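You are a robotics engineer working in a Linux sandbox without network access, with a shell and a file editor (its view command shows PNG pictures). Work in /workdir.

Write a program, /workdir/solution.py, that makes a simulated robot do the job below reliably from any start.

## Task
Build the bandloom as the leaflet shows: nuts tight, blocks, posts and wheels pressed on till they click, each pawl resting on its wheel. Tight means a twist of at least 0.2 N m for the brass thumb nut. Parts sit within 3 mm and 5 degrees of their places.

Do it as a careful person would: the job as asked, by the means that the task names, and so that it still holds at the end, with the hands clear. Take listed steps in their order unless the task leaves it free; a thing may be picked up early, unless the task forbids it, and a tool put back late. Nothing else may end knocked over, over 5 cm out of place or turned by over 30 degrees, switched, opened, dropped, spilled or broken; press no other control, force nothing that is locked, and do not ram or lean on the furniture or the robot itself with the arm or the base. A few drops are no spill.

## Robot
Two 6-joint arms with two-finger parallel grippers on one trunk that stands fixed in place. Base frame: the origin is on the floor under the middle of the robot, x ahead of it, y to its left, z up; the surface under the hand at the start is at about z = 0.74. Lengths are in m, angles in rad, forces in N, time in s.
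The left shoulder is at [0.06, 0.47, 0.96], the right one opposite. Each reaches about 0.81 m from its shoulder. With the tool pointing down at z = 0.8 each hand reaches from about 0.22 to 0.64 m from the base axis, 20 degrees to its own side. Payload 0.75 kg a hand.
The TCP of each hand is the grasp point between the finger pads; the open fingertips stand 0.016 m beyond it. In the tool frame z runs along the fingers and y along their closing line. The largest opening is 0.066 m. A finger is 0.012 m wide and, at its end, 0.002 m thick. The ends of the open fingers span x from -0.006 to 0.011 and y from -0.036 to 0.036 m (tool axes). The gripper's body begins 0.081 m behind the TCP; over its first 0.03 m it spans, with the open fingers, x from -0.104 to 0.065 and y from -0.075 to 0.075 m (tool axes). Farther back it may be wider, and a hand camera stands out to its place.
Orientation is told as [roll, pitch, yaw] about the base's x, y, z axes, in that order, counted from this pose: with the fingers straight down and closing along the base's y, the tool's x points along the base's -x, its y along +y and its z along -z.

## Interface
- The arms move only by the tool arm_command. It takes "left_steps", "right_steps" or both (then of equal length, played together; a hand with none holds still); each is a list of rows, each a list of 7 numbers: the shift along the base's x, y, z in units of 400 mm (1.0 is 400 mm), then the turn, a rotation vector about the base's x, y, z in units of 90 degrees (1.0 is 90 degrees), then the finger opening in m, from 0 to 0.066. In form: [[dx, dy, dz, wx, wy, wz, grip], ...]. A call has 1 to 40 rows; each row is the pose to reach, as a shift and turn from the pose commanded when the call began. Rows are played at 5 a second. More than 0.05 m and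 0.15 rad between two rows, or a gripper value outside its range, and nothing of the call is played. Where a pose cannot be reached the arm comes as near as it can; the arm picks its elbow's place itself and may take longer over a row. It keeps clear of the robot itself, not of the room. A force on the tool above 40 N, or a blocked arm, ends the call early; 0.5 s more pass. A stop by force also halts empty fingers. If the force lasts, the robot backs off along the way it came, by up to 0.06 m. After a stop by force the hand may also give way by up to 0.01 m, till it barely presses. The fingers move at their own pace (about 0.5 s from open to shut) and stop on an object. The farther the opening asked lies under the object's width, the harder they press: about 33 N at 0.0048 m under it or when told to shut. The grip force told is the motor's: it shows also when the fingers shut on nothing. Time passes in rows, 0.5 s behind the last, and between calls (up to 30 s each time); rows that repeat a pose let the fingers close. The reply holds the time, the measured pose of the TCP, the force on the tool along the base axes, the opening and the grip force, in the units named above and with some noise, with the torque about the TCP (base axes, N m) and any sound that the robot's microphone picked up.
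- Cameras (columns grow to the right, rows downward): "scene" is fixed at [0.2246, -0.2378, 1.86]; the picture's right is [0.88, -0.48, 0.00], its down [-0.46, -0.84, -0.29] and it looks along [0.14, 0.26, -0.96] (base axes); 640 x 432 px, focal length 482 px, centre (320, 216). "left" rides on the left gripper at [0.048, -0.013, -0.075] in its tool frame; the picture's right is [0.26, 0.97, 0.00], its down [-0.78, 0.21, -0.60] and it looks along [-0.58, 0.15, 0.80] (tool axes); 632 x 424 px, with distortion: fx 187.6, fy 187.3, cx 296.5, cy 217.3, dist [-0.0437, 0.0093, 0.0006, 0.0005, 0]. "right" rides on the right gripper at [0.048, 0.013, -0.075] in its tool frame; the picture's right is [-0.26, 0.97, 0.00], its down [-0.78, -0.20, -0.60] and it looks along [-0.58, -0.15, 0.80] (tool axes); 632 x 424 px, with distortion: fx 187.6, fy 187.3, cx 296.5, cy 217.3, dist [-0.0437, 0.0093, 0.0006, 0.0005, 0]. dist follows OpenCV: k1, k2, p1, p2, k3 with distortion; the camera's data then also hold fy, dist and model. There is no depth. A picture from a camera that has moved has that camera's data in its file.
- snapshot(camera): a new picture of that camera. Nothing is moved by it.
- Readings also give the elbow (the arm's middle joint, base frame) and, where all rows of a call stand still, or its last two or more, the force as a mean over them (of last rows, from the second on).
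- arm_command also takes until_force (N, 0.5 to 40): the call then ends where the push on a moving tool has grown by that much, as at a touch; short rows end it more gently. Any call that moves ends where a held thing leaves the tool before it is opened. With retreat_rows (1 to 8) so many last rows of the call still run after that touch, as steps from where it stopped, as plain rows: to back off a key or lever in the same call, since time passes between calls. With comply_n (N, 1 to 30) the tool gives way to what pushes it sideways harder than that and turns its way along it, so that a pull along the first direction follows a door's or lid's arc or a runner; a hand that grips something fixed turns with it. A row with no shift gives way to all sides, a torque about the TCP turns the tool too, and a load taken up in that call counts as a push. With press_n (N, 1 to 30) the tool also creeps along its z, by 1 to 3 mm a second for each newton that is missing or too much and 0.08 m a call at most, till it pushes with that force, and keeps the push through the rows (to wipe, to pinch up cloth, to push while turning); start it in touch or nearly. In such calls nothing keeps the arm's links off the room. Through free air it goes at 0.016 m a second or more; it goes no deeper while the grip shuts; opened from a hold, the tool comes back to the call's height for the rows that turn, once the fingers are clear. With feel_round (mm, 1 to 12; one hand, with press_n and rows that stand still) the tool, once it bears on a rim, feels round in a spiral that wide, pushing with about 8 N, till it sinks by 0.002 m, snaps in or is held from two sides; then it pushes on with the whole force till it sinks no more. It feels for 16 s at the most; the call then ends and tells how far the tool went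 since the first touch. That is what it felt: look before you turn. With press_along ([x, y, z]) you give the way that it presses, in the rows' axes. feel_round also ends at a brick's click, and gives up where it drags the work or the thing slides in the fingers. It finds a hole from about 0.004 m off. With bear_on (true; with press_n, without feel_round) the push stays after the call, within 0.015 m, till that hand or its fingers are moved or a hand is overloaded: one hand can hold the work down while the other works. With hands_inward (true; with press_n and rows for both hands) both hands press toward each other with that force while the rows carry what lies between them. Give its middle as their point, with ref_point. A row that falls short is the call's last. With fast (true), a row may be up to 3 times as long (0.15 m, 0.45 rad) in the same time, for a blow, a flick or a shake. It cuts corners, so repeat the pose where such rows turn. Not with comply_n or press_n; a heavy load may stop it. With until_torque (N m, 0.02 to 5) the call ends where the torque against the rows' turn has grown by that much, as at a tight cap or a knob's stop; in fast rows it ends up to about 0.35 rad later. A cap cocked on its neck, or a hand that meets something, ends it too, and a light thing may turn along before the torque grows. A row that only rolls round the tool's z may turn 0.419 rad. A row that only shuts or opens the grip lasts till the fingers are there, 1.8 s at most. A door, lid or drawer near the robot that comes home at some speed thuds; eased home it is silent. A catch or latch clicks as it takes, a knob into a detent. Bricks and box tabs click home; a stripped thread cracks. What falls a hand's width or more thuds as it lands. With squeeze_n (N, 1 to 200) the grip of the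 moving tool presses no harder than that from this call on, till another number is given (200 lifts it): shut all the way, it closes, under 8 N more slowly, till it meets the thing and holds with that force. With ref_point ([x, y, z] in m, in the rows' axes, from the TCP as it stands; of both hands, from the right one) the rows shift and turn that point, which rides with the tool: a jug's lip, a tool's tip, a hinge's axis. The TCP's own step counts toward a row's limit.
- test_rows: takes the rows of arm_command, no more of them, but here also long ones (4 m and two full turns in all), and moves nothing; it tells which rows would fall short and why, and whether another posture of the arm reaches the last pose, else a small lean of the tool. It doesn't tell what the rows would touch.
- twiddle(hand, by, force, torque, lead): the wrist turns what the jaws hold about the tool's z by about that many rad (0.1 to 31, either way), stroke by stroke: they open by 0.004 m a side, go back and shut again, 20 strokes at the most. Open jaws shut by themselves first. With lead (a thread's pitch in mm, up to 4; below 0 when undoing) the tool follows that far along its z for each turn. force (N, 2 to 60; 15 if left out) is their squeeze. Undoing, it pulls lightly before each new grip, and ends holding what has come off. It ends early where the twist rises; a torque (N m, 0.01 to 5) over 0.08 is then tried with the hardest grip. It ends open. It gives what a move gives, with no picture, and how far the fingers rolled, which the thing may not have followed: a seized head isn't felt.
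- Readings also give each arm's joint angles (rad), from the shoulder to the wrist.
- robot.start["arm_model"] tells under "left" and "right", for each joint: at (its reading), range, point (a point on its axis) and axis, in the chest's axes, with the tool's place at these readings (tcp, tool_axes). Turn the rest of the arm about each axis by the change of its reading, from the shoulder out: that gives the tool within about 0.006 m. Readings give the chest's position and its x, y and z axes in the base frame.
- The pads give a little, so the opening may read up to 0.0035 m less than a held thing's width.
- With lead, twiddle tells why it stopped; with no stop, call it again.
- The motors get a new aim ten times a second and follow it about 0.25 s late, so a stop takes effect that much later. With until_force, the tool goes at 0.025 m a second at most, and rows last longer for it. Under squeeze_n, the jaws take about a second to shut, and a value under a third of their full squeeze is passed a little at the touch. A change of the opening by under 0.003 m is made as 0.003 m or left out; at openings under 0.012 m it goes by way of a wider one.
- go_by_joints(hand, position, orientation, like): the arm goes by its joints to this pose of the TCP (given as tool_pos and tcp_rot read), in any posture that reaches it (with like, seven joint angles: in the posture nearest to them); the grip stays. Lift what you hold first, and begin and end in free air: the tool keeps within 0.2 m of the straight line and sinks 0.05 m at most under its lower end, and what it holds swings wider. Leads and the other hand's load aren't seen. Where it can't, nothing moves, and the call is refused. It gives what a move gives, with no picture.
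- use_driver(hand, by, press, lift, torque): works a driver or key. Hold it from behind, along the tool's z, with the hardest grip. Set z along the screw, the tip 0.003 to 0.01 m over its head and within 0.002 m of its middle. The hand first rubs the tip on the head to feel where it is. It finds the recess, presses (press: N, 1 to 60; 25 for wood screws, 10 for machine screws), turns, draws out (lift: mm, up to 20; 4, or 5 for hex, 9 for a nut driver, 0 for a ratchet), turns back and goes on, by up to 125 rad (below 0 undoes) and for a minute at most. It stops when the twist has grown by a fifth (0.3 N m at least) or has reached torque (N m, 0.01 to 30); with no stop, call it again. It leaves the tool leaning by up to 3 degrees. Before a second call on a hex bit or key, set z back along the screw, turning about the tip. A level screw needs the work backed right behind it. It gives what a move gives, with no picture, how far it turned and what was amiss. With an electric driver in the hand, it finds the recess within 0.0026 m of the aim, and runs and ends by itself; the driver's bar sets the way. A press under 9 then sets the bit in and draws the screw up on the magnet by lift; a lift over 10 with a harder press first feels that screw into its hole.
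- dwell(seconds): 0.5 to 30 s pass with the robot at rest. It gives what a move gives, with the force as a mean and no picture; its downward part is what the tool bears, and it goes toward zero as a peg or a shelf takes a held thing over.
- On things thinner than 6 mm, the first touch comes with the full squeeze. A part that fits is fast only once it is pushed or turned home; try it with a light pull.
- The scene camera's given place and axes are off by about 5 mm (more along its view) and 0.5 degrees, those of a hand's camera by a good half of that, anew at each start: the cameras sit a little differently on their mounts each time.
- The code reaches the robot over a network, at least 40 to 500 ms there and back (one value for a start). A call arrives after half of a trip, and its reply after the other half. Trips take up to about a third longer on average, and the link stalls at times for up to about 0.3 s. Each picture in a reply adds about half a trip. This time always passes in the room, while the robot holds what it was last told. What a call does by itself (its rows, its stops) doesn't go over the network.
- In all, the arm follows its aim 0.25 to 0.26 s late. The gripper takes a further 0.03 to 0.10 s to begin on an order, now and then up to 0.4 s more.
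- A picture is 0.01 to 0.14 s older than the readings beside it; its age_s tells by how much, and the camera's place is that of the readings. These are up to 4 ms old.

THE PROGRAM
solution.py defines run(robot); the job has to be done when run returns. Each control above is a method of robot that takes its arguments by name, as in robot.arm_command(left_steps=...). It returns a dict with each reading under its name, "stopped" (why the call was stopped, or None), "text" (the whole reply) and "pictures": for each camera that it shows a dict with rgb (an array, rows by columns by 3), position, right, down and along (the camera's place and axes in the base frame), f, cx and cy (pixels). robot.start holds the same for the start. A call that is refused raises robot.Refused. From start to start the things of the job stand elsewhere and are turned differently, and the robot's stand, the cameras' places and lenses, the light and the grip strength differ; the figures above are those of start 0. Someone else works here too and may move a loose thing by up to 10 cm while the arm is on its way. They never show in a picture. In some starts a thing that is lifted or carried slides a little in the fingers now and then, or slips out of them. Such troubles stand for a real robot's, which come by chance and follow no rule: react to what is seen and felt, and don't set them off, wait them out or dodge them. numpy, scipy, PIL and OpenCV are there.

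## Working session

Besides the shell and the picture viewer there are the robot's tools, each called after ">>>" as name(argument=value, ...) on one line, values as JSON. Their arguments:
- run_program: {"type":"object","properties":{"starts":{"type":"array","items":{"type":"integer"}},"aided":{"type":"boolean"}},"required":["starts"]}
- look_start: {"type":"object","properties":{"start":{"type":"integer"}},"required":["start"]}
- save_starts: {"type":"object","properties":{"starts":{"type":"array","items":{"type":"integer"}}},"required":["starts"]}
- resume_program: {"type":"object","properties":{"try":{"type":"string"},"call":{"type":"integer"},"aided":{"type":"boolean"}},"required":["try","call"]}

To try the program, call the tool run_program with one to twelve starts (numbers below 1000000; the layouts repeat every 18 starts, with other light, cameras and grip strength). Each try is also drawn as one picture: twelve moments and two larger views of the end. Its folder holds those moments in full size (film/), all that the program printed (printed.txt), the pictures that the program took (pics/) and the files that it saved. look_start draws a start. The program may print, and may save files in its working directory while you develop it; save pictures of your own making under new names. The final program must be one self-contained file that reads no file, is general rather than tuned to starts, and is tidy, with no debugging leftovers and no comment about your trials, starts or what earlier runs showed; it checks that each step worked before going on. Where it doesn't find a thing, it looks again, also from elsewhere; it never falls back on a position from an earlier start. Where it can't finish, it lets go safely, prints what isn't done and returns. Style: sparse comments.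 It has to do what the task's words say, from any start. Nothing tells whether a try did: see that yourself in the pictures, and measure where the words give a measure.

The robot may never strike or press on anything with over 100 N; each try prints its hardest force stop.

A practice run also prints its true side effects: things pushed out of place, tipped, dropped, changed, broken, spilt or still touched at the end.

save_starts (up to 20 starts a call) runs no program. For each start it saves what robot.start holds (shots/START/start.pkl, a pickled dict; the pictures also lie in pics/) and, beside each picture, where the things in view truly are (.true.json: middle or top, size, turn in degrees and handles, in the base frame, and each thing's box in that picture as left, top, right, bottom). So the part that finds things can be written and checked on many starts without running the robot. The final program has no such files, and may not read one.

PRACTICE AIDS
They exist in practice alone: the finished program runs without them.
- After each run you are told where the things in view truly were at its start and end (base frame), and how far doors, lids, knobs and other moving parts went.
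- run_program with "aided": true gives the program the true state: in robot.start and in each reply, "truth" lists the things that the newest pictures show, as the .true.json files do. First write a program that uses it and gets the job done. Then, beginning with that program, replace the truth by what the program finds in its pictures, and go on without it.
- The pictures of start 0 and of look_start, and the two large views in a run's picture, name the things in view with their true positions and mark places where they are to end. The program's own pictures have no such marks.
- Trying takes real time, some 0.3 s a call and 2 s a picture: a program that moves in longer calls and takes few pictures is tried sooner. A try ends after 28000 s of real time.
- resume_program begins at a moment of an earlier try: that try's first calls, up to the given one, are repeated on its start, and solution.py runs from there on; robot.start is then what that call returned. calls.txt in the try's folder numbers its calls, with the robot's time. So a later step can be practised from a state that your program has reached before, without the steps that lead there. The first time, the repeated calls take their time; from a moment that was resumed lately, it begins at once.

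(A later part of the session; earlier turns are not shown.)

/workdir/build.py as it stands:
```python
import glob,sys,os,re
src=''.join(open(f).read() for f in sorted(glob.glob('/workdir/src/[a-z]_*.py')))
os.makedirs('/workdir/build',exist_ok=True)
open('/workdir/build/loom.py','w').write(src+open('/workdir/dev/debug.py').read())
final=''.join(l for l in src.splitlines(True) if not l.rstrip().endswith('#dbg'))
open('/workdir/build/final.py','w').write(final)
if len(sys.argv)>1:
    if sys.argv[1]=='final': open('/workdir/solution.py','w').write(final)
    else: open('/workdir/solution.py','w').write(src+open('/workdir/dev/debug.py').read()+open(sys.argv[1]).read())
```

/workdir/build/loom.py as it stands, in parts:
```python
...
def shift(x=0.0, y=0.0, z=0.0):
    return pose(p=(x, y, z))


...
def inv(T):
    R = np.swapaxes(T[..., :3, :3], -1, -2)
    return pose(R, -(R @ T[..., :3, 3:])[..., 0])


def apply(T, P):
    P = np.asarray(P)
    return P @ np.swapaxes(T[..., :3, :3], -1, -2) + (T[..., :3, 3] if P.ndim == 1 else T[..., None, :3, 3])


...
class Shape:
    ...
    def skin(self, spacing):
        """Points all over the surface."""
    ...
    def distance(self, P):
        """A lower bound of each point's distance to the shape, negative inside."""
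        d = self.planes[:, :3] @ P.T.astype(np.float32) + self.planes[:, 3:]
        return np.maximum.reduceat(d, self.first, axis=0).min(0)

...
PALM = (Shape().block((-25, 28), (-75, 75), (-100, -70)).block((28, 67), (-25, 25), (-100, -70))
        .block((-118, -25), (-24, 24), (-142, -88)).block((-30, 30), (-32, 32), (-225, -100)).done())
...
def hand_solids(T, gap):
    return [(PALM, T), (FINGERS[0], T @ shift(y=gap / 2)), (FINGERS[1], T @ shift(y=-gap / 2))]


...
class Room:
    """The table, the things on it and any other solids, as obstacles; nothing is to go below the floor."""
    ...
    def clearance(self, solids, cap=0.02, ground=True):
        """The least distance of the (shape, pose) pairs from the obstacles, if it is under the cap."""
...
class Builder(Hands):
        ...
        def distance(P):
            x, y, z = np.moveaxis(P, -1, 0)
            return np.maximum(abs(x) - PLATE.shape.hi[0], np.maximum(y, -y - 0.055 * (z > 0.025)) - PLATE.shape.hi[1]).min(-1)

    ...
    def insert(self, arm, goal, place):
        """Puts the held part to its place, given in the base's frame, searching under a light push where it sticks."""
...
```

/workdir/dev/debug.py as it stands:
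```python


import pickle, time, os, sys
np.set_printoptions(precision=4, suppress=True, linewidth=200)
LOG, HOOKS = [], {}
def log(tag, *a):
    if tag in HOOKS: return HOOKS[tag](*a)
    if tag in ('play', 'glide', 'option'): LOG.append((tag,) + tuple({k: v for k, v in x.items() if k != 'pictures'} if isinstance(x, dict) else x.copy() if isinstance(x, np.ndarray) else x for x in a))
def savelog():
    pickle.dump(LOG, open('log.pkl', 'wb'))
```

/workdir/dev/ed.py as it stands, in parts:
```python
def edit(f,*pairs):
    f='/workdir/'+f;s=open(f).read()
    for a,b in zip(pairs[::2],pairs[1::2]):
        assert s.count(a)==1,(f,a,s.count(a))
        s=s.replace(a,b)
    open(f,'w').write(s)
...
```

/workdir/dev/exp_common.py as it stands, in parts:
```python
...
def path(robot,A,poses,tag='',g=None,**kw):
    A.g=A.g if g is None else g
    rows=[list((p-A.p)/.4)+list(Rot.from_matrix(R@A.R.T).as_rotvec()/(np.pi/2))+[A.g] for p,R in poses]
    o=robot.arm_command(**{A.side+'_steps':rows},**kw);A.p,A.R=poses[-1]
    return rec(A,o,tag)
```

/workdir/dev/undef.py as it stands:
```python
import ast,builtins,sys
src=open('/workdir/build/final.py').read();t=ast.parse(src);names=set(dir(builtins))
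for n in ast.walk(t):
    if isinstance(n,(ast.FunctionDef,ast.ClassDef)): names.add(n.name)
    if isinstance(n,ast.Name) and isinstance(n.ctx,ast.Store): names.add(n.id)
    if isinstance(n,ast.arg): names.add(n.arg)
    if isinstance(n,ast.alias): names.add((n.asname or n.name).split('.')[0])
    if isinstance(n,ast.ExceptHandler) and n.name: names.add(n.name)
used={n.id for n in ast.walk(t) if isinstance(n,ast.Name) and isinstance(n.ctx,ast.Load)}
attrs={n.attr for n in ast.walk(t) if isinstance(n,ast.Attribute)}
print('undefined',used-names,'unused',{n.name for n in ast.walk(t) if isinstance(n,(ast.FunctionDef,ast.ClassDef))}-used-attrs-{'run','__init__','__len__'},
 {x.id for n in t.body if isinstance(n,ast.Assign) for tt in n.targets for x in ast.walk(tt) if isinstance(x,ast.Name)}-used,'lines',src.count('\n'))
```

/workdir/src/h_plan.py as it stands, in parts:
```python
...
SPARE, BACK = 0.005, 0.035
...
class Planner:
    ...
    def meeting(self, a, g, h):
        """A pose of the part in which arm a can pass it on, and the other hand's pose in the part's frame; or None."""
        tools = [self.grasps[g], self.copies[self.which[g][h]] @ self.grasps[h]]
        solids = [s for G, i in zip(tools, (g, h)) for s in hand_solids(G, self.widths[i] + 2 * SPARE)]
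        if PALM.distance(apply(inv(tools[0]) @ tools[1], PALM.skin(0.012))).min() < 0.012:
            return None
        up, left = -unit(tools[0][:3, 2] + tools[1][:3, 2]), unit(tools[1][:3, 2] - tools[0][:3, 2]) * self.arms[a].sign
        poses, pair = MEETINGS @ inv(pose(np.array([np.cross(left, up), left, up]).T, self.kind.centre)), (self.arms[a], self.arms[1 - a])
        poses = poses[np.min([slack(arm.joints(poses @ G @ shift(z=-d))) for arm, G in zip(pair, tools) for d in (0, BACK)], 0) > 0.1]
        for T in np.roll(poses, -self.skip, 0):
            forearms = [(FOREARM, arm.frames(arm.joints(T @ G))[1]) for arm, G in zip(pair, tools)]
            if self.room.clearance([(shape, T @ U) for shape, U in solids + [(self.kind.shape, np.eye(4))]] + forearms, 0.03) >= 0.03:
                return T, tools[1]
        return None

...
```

```bash
cd /workdir; cat src/k_build.py
```

```text
# ---------------------------------------------------------------- building

TIGHT = 0.26


class Builder(Hands):
    drags = 0

    def stretch(self, T):
        """How awkward the places on a base at these poses are for the arms."""
        places = [goal for goal in self.goals if goal.kind in (NUT, BOBBIN, *PRESSED)]
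        far = self.far(apply(T, [goal.T[:3, 3] for goal in places]))
        return ((far - [0.56 if goal.kind is NUT else 0.585 for goal in places]).clip(0) ** 2) @ [20000 if goal.kind is NUT else 600 for goal in places]

    def beside(self, T, things, margin):
        """For each pose of the base, which of the things are nearer than the margin to its outline or to the wheels' way."""
        def distance(P):
            x, y, z = np.moveaxis(P, -1, 0)
            return np.maximum(abs(x) - PLATE.shape.hi[0], np.maximum(y, -y - 0.055 * (z > 0.025)) - PLATE.shape.hi[1]).min(-1)

        return np.array([distance(apply(inv(T), apply(t.T, t.shape.skin(0.01)))) < margin for t in things])

    def site_base(self):
        """Drags the base by a pin to where the arms reach its places, and clears the ground there first."""
        mat = self.things[0]
        for _ in range(12):
            self.take_stock()
            small = [t for t in self.loose() if t.shape.radius < 0.06]
            fixed = [t for t in self.things[1:] if t not in small + self.loom]
            ways, best = grid(*[np.arange(-12, 13) * 0.01] * 2, [0]), (np.inf,)
            for x, y, _, h in PINS[:6]:
                pin = np.array([x, y, h]) * MM
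                path = dragged(self.base.T, pin, ways, 0.1)
                corners = apply(inv(mat.T) @ path[-1], PLATE.shape.corners)
                overhang = np.maximum(mat.shape.lo - corners, corners - mat.shape.hi)[..., :2].max((1, 2)).clip(0)
                near = self.beside(path[-1], small, 0.02) | self.beside(path[2], small, 0.005)
                cost = (self.stretch(path[-1]) + 0.7 * near.sum(0) + (overhang / 0.01) ** 2 + 4 * np.linalg.norm(ways, axis=1) + ways.any(1) * (0.7 + 2 * self.drags + 0.5 * (h < 20))
                        + 9 * (self.beside(path[-1], fixed, 0.012) | self.beside(path[2], fixed, 0.004)).sum(0)
                        + 99 * ways.any(1) * (norm((apply(self.base.T, pin) - self.arms[0].shoulder)[:2]) > 0.66))
                i = np.argmin(cost)
                if cost[i] < best[0]:
                    best = cost[i], pin, ways[i], path[:, i], [t for t, close in zip(small, near[:, i]) if close]
            _, pin, way, path, blocking = best
            log('say', 'site', best[0], mm(pin, 0), mm(way, 0), 'stretch', self.stretch(self.base.T), self.stretch(path[-1]), [t.kind.name for t in blocking])  #dbg
            if blocking:
                self.put_aside(blocking[0], [(PLATE.shape, T @ at_mm(y=y)) for T in path[[2, -1]] for y in (0, -55)])
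            elif way.any():
                self.drag(pin, way)
                self.drags += 1
            else:
                return
            log('checkpoint', self, 'site')  #dbg

    def drag(self, pin, way):
        arm, start = self.arms[0], apply(self.base.T, pin - 0.007 * EZ * (pin[2] > 0.02) - 0.006 * EZ * (pin[2] < 0.02))
        self.park(self.other(arm))
        out = unit((start - arm.shoulder) * (1, 1, 0))
        options = [pose(expm(np.cross(out, EZ) * tilt) @ expm(EZ * heading(out)) @ DOWN, start) @ pose(p=-TIP) for tilt in (0, 0.2, 0.4, 0.6)]
        T = next(T for T in options if slack(arm.joints(moved(T, np.array([0 * way, way, 0.03 * EZ])))).min() > 0.1)
        G = inv(self.base.T) @ T
        self.travel(arm, T @ shift(z=-BACK), 0.02)
        self.look(arm)
        self.reach(arm, self.base, G)
        arm.set_grip(0)
        before = arm.tool()
        if arm.gap > 0.003:
            self.line(arm, moved(before, way), 0.005, push=unit(way) * 6)
            way = (arm.tool() - before)[:3, 3] * (1, 1, 0)
            self.base.T = dragged(self.base.T, pin, way[None], 0.1, 30)[-1, 0]
        self.back_off(arm, 0.01)
        self.line(arm, moved(arm.tool(), 0.04 * EZ), grip=WIDEST)
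        self.find_loom(arm.snapshot(), 0.024)
        self.look(arm)

    def insert(self, arm, goal, place):
        """Puts the held part to its place, given in the base's frame, searching under a light push where it sticks."""
        def tool(out, aside=0.0, spin=0.0):
            motion = np.concatenate(np.broadcast_arrays(aside - np.multiply.outer(out, way), np.multiply.outer(spin, way)), -1)
            return nudged(self.base.T @ aim, motion) @ inv(arm.hold)

        def off():
            return diff(inv(self.base.T) @ arm.held.T, aim)

        def left():
            return -off()[:3] @ goal.way

        def go(out, free):
            self.line(arm, tool(out), 0.002)
            arm.steer(self.base.T[:3, :3] @ (off()[:3] * free))
            log('say', '  tap', mm(off()), arm.force)  #dbg

        def spiral(out):
            s, start = np.linspace(0, 1, 38), self.rng.uniform(0, 2 * PI)
            angles, size = 16 * s + start, np.minimum(6 * s, 1.2 - 1.2 * s)
            aside = np.outer(np.cos(angles), self.base.T[:3, 0]) + np.outer(np.sin(angles), np.cross(way, self.base.T[:3, 0]))
            spin = min(0.06, 0.004 / goal.kind.shape.radius) * np.sin(27 * s + start) * (upright and goal.kind not in (NUT, BOBBIN))
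            arm.sweep(arm.joints(tool(out - stride * (0.35 + 0.45 * s), 0.7 * stride * size[:, None] * aside, size * spin)), np.zeros(3))
            self.check(arm)

        def enter():
            """Taps the part in as far as it goes. Tells whether that is far enough, and in the right place."""
            while (out := left()) > 0.2 * stride:
                go(max(out - stride, -stride / 2), across)
                if left() > out - 0.4 * stride:
                    break
            if left() < goal.play:
                self.look(arm)
                log('say', '  in', mm(off()))  #dbg
            return left() < goal.play and not astray()

        def astray():
            return norm((inv(self.base.T) @ arm.held.T - place)[:3, 3] * across * (1, 0.4 if goal.slides else 1, 1)) > 0.0032

        way, upright, across = self.base.T[:3, :3] @ goal.way, goal.way[2] < 0, 1 - abs(goal.way)
        aim, stride = place, 0.008 if upright else 0.005
        self.park(self.other(arm))
        self.travel(arm, tool(goal.depth + 0.014))
        self.look(arm)
        self.watch(arm, np.array([arm.tool(), tool(goal.depth / 2), tool(-0.003), tool(0.0) @ shift(z=-BACK)]))
        for attempt in range(12):
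            if attempt % 3 == 0 or astray() and left() < goal.depth - 0.003:
                out = goal.depth if attempt == 0 or astray() else left()
                self.line(arm, moved(arm.tool(), (left() - out - 0.004) * way), 0.005)
                arm.unsure = attempt in (3, 9)
                self.look(arm)
                aim = moved(place, self.rng.normal(0, 0.0012 * (attempt > 3), 3) * across)
                self.settle(arm, tool(out + 0.002), 0.0006, 4)
                log('say', '  hover', mm(off()))  #dbg
            else:
                spiral(left())
                self.look(arm)
                log('say', '  spiral', mm(off()), arm.force)  #dbg
            if enter():
                break
        else:
            self.line(arm, moved(arm.tool(), (left() - goal.depth - 0.014) * way))
            raise Mishap(f'the {goal.kind.name} does not go in')
        aim = place
        for again in range(2 * goal.slides):
            out = left() + 0.002
            for _ in range(5):
                if abs(off()[1]) > 0.001 and not self.listen(goal):
                    go(out, EY)
            if goal.kind is HEDDLE:
                return go(0.0, EY)
            if self.press(arm, goal, 24, left() + 0.003) or again:
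                return
            self.look(arm)

    def put_in(self, goal):
        """Brings a part to the goal and lets it go there. Returns the arm that did it."""
        if not self.held and not self.loose(goal.kind):
            self.search([goal.kind])
        if not self.held and not self.loose(goal.kind):
            raise Mishap(f'no {goal.kind.name} is to be found')
        near = [t for t in self.loose(goal.kind) if not self.held and overlap(t, Thing(goal.kind, self.base.T @ goal.T)) > -0.005][:1]
        try:
            arm, T = self.fetch(self.held or near or self.loose(goal.kind), lambda planner: goal.station(planner, self.base, self.room(*near)))
        except Stuck:
            self.make_way(goal)
            raise
        self.insert(arm, goal, inv(self.base.T) @ T)
        log('checkpoint', self, 'inserted ' + goal.kind.name)  #dbg
        return self.release(arm, goal)

    def make_way(self, goal):
        """When no grasp will do: looks again, then moves the part, and in turn with that what lies near it or its place."""
        thing = self.rng.choice(self.held or self.loose(goal.kind))
        near = [t for t in self.loose() if t is not thing and max(overlap(t, thing), overlap(t, Thing(goal.kind, self.base.T @ goal.T))) > -0.03]
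        if not self.failures and not self.held:
            thing.lost = True
            self.duds.append(thing.centre)
        else:
            self.put_aside(self.rng.choice(near) if near and self.failures % 3 == 0 and not self.held else thing)

    def release(self, arm, goal):
        goal.thing, arm.held.T = arm.held, self.base.T @ goal.T
        self.loom.append(goal.thing)
        before = len(self.heard)
        self.let_go(arm)
        if 'thud' in self.heard[before:] and goal.kind is not BOBBIN:
            self.disown(goal)
            raise Mishap(f'the {goal.kind.name} fell off')
        return arm

    def sight(self, goal, views):
        """Fits the goal's part to the views, near its place. Tells whether they show it there."""
        thing, way = goal.thing, self.base.T[:3, :3] @ goal.way
        scenery, along = [t for t in self.scenery() if t is not thing], np.outer(way, way)
        prior = spread((0.001, 0.02)) + block_diag(0.003 ** 2 * along, 0.06 ** 2 * along)
        starts = [moved(goal.T, y * EY - out * goal.way) @ turn(EZ, lift) for y in (0, -0.004, 0.004)[:1 + 2 * goal.slides]
                  for lift in (0, 0.12)[:1 + (goal.kind is PAWL)] for out in (0, 0.004, 0.008, 0.012)]
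        found = fittest(fitted(thing, self.base.T @ start, views, scenery, prior) for start in starts)
        sharpen(found, views, scenery, prior)
        if goal.kind is HEDDLE:
            found = fitted(thing, lengthwise(found, views, scenery), views, scenery, prior)
        thing.T, thing.fit = found.T, found.fit
        log('say', '  sight', len(views), '%.2f' % thing.fit)  #dbg
        return goal.admits(inv(self.base.T) @ thing.T) and thing.fit > (0.47 if len(views) < 3 else 0.42)

    def inspect(self, goal, arm=None):
        """Makes sure that the goal's part is in its place: by its click, by the hand that is there, else from several sides."""
        (xy, (z,)), face = np.split(apply(self.base.T @ goal.T, goal.kind.centre), [2]), unit(0.5 * EZ - self.base.T[:3, :3] @ goal.way)
        if not (goal.kind in PRESSED and self.listen(goal) or arm and goal.kind is not PAWL and self.sight(goal, self.look(arm))
                or self.sight(goal, self.gather(xy - 0.03, xy + 0.03, 4, max(MAT + 0.11, z + 0.05 * face[2]), z, self.loom, face))):
            self.disown(goal)
            raise Mishap(f'the {goal.kind.name} is not in its place')

    def disown(self, goal):
        self.loom.remove(goal.thing)
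        goal.thing.lost, goal.thing, goal.done, goal.clicked = True, None, False, False

    def place(self, goal):
        self.take_stock()
        stray = [t for t in self.loose(goal.kind) if not goal.thing and not self.held and norm((t.T - self.base.T @ goal.T)[:3, 3]) < 0.01]
        if stray and goal.presses < 3 and goal.admits(inv(self.base.T) @ stray[0].T):
            goal.thing = stray[0]
            self.loom.append(goal.thing)
        else:
            self.inspect(goal, None if goal.thing else self.put_in(goal))
        if goal.kind is NUT:
            self.screw(goal)
        elif goal.kind is PAWL:
            with contextlib.suppress(Blocked):
                self.bed(goal)
        if not self.listen(goal) and goal.kind in PRESSED:
            self.press_home(goal)
        goal.done, goal.thing.T = True, self.base.T @ goal.T
        log('checkpoint', self, 'placed ' + goal.kind.name)  #dbg

    def listen(self, goal):
        """Whether the goal's part has clicked in; a pop casts doubt on its neighbours too."""
        for sound in self.heard:
            for other in self.goals if sound == 'pop' else ():
                if other.kind in PRESSED and norm((other.T - goal.T)[:3, 3]) < 0.06:
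                    other.done = other.clicked = False
            goal.clicked = sound in ('snap', 'click')
        self.heard.clear()
        return goal.clicked

    def press(self, arm, goal, limit, depth):
        """Pushes straight down, harder and harder, until the part snaps in or gives way, and then only lightly."""
        start, force, aside, last = arm.tool(), 4, np.zeros(3), 0.0
        while force < 58 and not (self.listen(goal) or arm.stopped or force > 8 and arm.force[2] > limit + 8 * (force < 36)):
            miss = (arm.tool() - start)[:3, 3]
            if miss[2] < -depth:
                break
            force += 4 if last - miss[2] < 0.001 else 1
            aside, last = np.clip(aside - 0.5 * miss * (1, 1, 0), -0.003, 0.003), miss[2]
            arm.play([arm.pushing(arm.joints(moved(start, aside + last * EZ)), -force * EZ)] * 3)
            log('say', '  press', force, mm(diff(inv(self.base.T) @ arm.tool(), inv(self.base.T) @ start)[:3]), arm.force)  #dbg
        arm.play(np.linspace(arm.aim, arm.pushing(arm.q, -4 * EZ), 4)[1:])
        return self.listen(goal)

    def approach(self, places, gap, leans):
        """Takes the hand that suits best to just behind one of the fingertips' poses, given in the base's frame, leaning if need be.

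        Returns the arm and the tool's pose at that place.
        """
        def cost(arm, G, lean):
            T = self.base.T @ G
            reach = awkwardness(arm.joints(np.array([T, T @ shift(z=-BACK)]))).max() + norm(lean) ** 2
            if reach < np.inf:
                reach += tightness(min(room.clearance(hand_solids(T @ shift(z=-back), gap), 0.01) for back in (0.006, 0.02, BACK)))
            return reach

        room = self.room()
        options = [(arm, place @ pose(expm(lean)) @ flip @ pose(p=-TIP), lean)
                   for place, arm, flip, lean in itertools.product(places, self.arms, HALF_TURN, np.array(leans))]
        arm, G, lean = min(options, key=lambda option: cost(*option))
        log('say', '  approach', arm.side, '%.2f' % cost(arm, G, lean), lean, mm(apply(G, TIP), 0))  #dbg
        if cost(arm, G, lean) == np.inf:
            raise Blocked('no hand gets to the place')
        self.stand_off(arm, self.base.T @ G, gap)
        self.look(arm)
        self.line(arm, self.base.T @ G @ shift(z=-BACK), 0.02)
        self.look(arm)
        return arm, G

    def pinch(self, places, gap):
        """Pinches a part against the side's wall. Returns the arm that did it."""
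        arm, G = self.approach(places, gap, np.outer(np.arange(-3, 4) * 0.27, EY))
        self.reach(arm, self.base, G)
        arm.set_grip(0)
        log('say', '  pinch', mm(arm.gap), arm.squeeze, mm(diff(inv(self.base.T) @ arm.tool(), G)))  #dbg
        self.back_off(arm, gap - 2 * SPARE)
        return arm

    def press_home(self, goal):
        """Pinches a wheel on; or pushes a block or a post down with the fingertips, after pinching it flush with the wall."""
        x, y, z = goal.T[:3, 3]
        if goal.kind is WHEEL:
            arm = self.pinch([pose(expm(-0.27 * s * EZ) @ DOWN, (x + 0.0165 * s, y - 0.0065, z + 0.003)) for s in (np.sign(x), -np.sign(x))], WIDEST)
        else:
            if goal.presses or goal.aside > 0.0015:
                arm = self.pinch([pose(DOWN, (x + s * (0.006 if goal.kind is BLOCK else 0.009), y, z - 0.005)) for s in (1, -1)], 0.032)
                self.line(arm, moved(arm.tool(), 0.75 * goal.kind.shape.hi[2] * EZ))
            place = pose(expm(PI / 2 * EZ * (goal.kind is POST)) @ DOWN, (x, y, z + goal.kind.shape.hi[2] + max(goal.out, 0.002) + 0.004))
            arm, G = self.approach([place], 0.015 if goal.kind is POST else 0.003, LEANS[:17])
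            self.reach(arm, self.base, G)
            self.line(arm, moved(arm.tool(), -0.004 * EZ), 0.002)
            self.press(arm, goal, 33, 0.012)
            self.line(arm, arm.tool() @ shift(z=-BACK))
        goal.presses += 1
        self.inspect(goal, arm)
        if not self.listen(goal) and (goal.out > 0.0012 or goal.presses < 2):
            if goal.presses % 3 == 0:
                self.disown(goal)
            raise Mishap(f'the {goal.kind.name} does not click')

    def bed(self, goal):
        """Pinches a pawl up to the wall if it stands off, and turns the wheel on until the pawl drops between two teeth."""
        x, y, z = goal.T[:3, 3]
        for attempt in range(5):
            if goal.out > 0.0013 and attempt % 3 == 0:
                self.pinch([pose(DOWN, (x + 0.011 * np.sign(x), y + 0.006, z - 0.004))], 0.05)
            elif goal.spin * np.sign(x) > 0.08:
                arm, G = self.approach(pose(expm(np.outer((1.1, 1.57, 2), EZ)) @ DOWN, (x + 0.052 * np.sign(x), y - 0.002, z - 0.008)), 0.0, LEANS)
                self.reach(arm, self.base, G)
                self.line(arm, moved(arm.tool(), -0.013 * EZ), 0.002)
                self.line(arm, arm.tool() @ shift(z=-BACK - 0.013))
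            else:
                return
            self.inspect(goal)

    def screw(self, goal):
        """Runs the nut down its stud, stroke by stroke, and near the end in short steps while watching the twist."""
        def joints(rolls, height=0.0):
            level = pose(DOWN, (self.base.T @ goal.T)[:3, 3] + (thread + height) * EZ)
            return arm.joints(level @ turn(EZ, rolls - arm.joints(level)[5]) @ pose(p=-TIP))

        nut, thread, idle, twist = goal.thing, np.clip(goal.out, 0, 0.006), [0.1], 0.0
        arm, _ = self.approach([pose(DOWN, goal.T[:3, 3] + 0.013 * EZ)], 0.032, [(0, 0, 0)])
        for _ in range(14):
            arm.glide([joints(arm.q[5], 0.013)], grip=0.032)
            arm.roll(-2.8)
            nut.T = self.base.T @ goal.T @ shift(z=thread)
            self.look(arm)
            arm.glide([joints(-2.8, 0.006), joints(-2.8)], 0.004)
            arm.settle(joints(-2.8), 0.001)
            arm.set_grip(0)
            gripped, start, roll = abs(arm.gap - 0.025) < 0.003, apply(arm.tool(), TIP), -2.8
            while gripped and roll < 2.75 and twist < TIGHT and arm.gap > 0.023 and norm(apply(arm.tool(), TIP) - start) < 0.006:
                step = min(0.08 if twist > 0.07 else 0.28 if thread < 0.003 else 5.6, 2.8 - roll)
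                path, roll = joints(np.linspace(roll, roll + step, int(step / 0.14) + 2)), roll + step
                turned = arm.sweep(path, -6 * EZ, **{'until_torque': 0.2} if step > 1 else {})
                twist = arm.torque[2] - np.median(idle) if turned else max(twist, 0.1)
                idle += [arm.torque[2]] if turned and twist < 0.07 else []
                log('say', '  twist', '%.2f %.2f' % (arm.q[5], twist), mm(apply(inv(arm.tool()), nut.T[:3, 3])), mm(arm.gap)) if twist > 0.07 or step > 1 else 0  #dbg
                if not turned:
                    break
            thread = max(thread - (arm.q[5] + 2.8) / (2 * PI) * MM, 0.0)
            arm.glide([arm.q])
            arm.set_grip(0.032)
            if twist >= TIGHT or not gripped:
                break
        self.line(arm, arm.tool() @ shift(z=-BACK))
        self.inspect(goal, arm)
        if twist < TIGHT or goal.out > 0.003:
            raise Mishap('the nut does not come tight')
```

```bash
cd /workdir; python - <<'EOF'
import sys; sys.path.insert(0,'dev')
from ed import *
edit('src/h_plan.py',"""        if PALM.distance(apply(inv(tools[0]) @ tools[1], PALM.skin(0.012))).min() < 0.012:
            return None
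""","""        if PALM.distance(apply(inv(tools[0]) @ tools[1], PALM.skin(0.012))).min() < 0.012:
            return None
        for (G, i), (H, j) in itertools.permutations(zip(tools, (g, h))):
            drawn = [s for back in (0.4, 0.7, 1) for s in hand_solids(G @ shift(z=-back * BACK), self.widths[i] + 2 * SPARE)]
            if Room([], hand_solids(H, self.widths[j])).clearance(drawn, 0.003, False) < 0.003:
                return None
""")
EOF
python build.py dev/x_j.py; cd dev; (time python dry.py 0 4 10 17) 2>&1 | cut -c1-200 | tail -30 & (python dry.py 14 9 5 2 2>&1 | cut -c1-200 | tail -30); wait
```

```text
14 62s 874 7023 228 base [0.434 0.107] -92 str 3.0 site 5 closes 33 oor 0 []
9 61s 873 7107 227 base [0.482 0.197] -6 str 6.0 site 4 closes 34 oor 0 []
5 48s 882 7075 231 base [0.426 0.094] -90 str 2.6 site 5 closes 34 oor 0 []
2 66s 925 7823 248 base [0.497 0.172] -97 str 4.1 site 6 closes 39 oor 0 []
0 66s 906 7472 240 base [0.449 0.109] -97 str 3.8 site 5 closes 37 oor 0 []
4 56s 890 7545 234 base [0.445 0.171] -97 str 0.4 site 5 closes 35 oor 0 []
10 58s 912 7626 241 base [0.481 0.215] -95 str 0.5 site 4 closes 38 oor 0 []
17 51s 853 6965 219 base [0.471 0.204] 175 str 0.7 site 3 closes 31 oor 0 ['no way to move the post', 'no way to move the post']

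real	4m2.049s
user	3m48.686s
sys	0m3.616s
```

```bash
cd /workdir; python build.py dev/x_j.py; cat dev/x_j.py; cd dev; python undef.py; df -h /workdir | tail -1
```

```text
exec(open('/workdir/dev/harness.py').read())
def run(robot):
    job,resumed=begin(robot,Job)
    try:
        try:
            for goal in [g for g in job.goals if not g.done][:1]:
                for arm in job.arms:
                    if arm.held and norm((arm.held.T-job.base.T@goal.T)[:3,3])<.009: job.release(arm,goal)
            if not resumed: job.prepare()
            elif len(job.loom)==1 and not any(t.kind in (PLAIN,EARED) for t in job.held): job.persist(job.site_base,tries=4)
            job.build()
        except Mishap as e: say('GAVE UP',e)
        with contextlib.suppress(Mishap): job.withdraw()
    except Halt as e: say('GAVE UP halt',e)
    import resource;say('END cpu %.0f mem %d'%(time.process_time(),resource.getrusage(0).ru_maxrss/1000),'UNDONE',[g.kind.name for g in job.goals if not g.done]);savelog()
    print('undone',[g.kind.name for g in job.goals if not g.done])
undefined set() unused set() set() lines 2762
/dev/vda        252G   42G   40G  51% /
```

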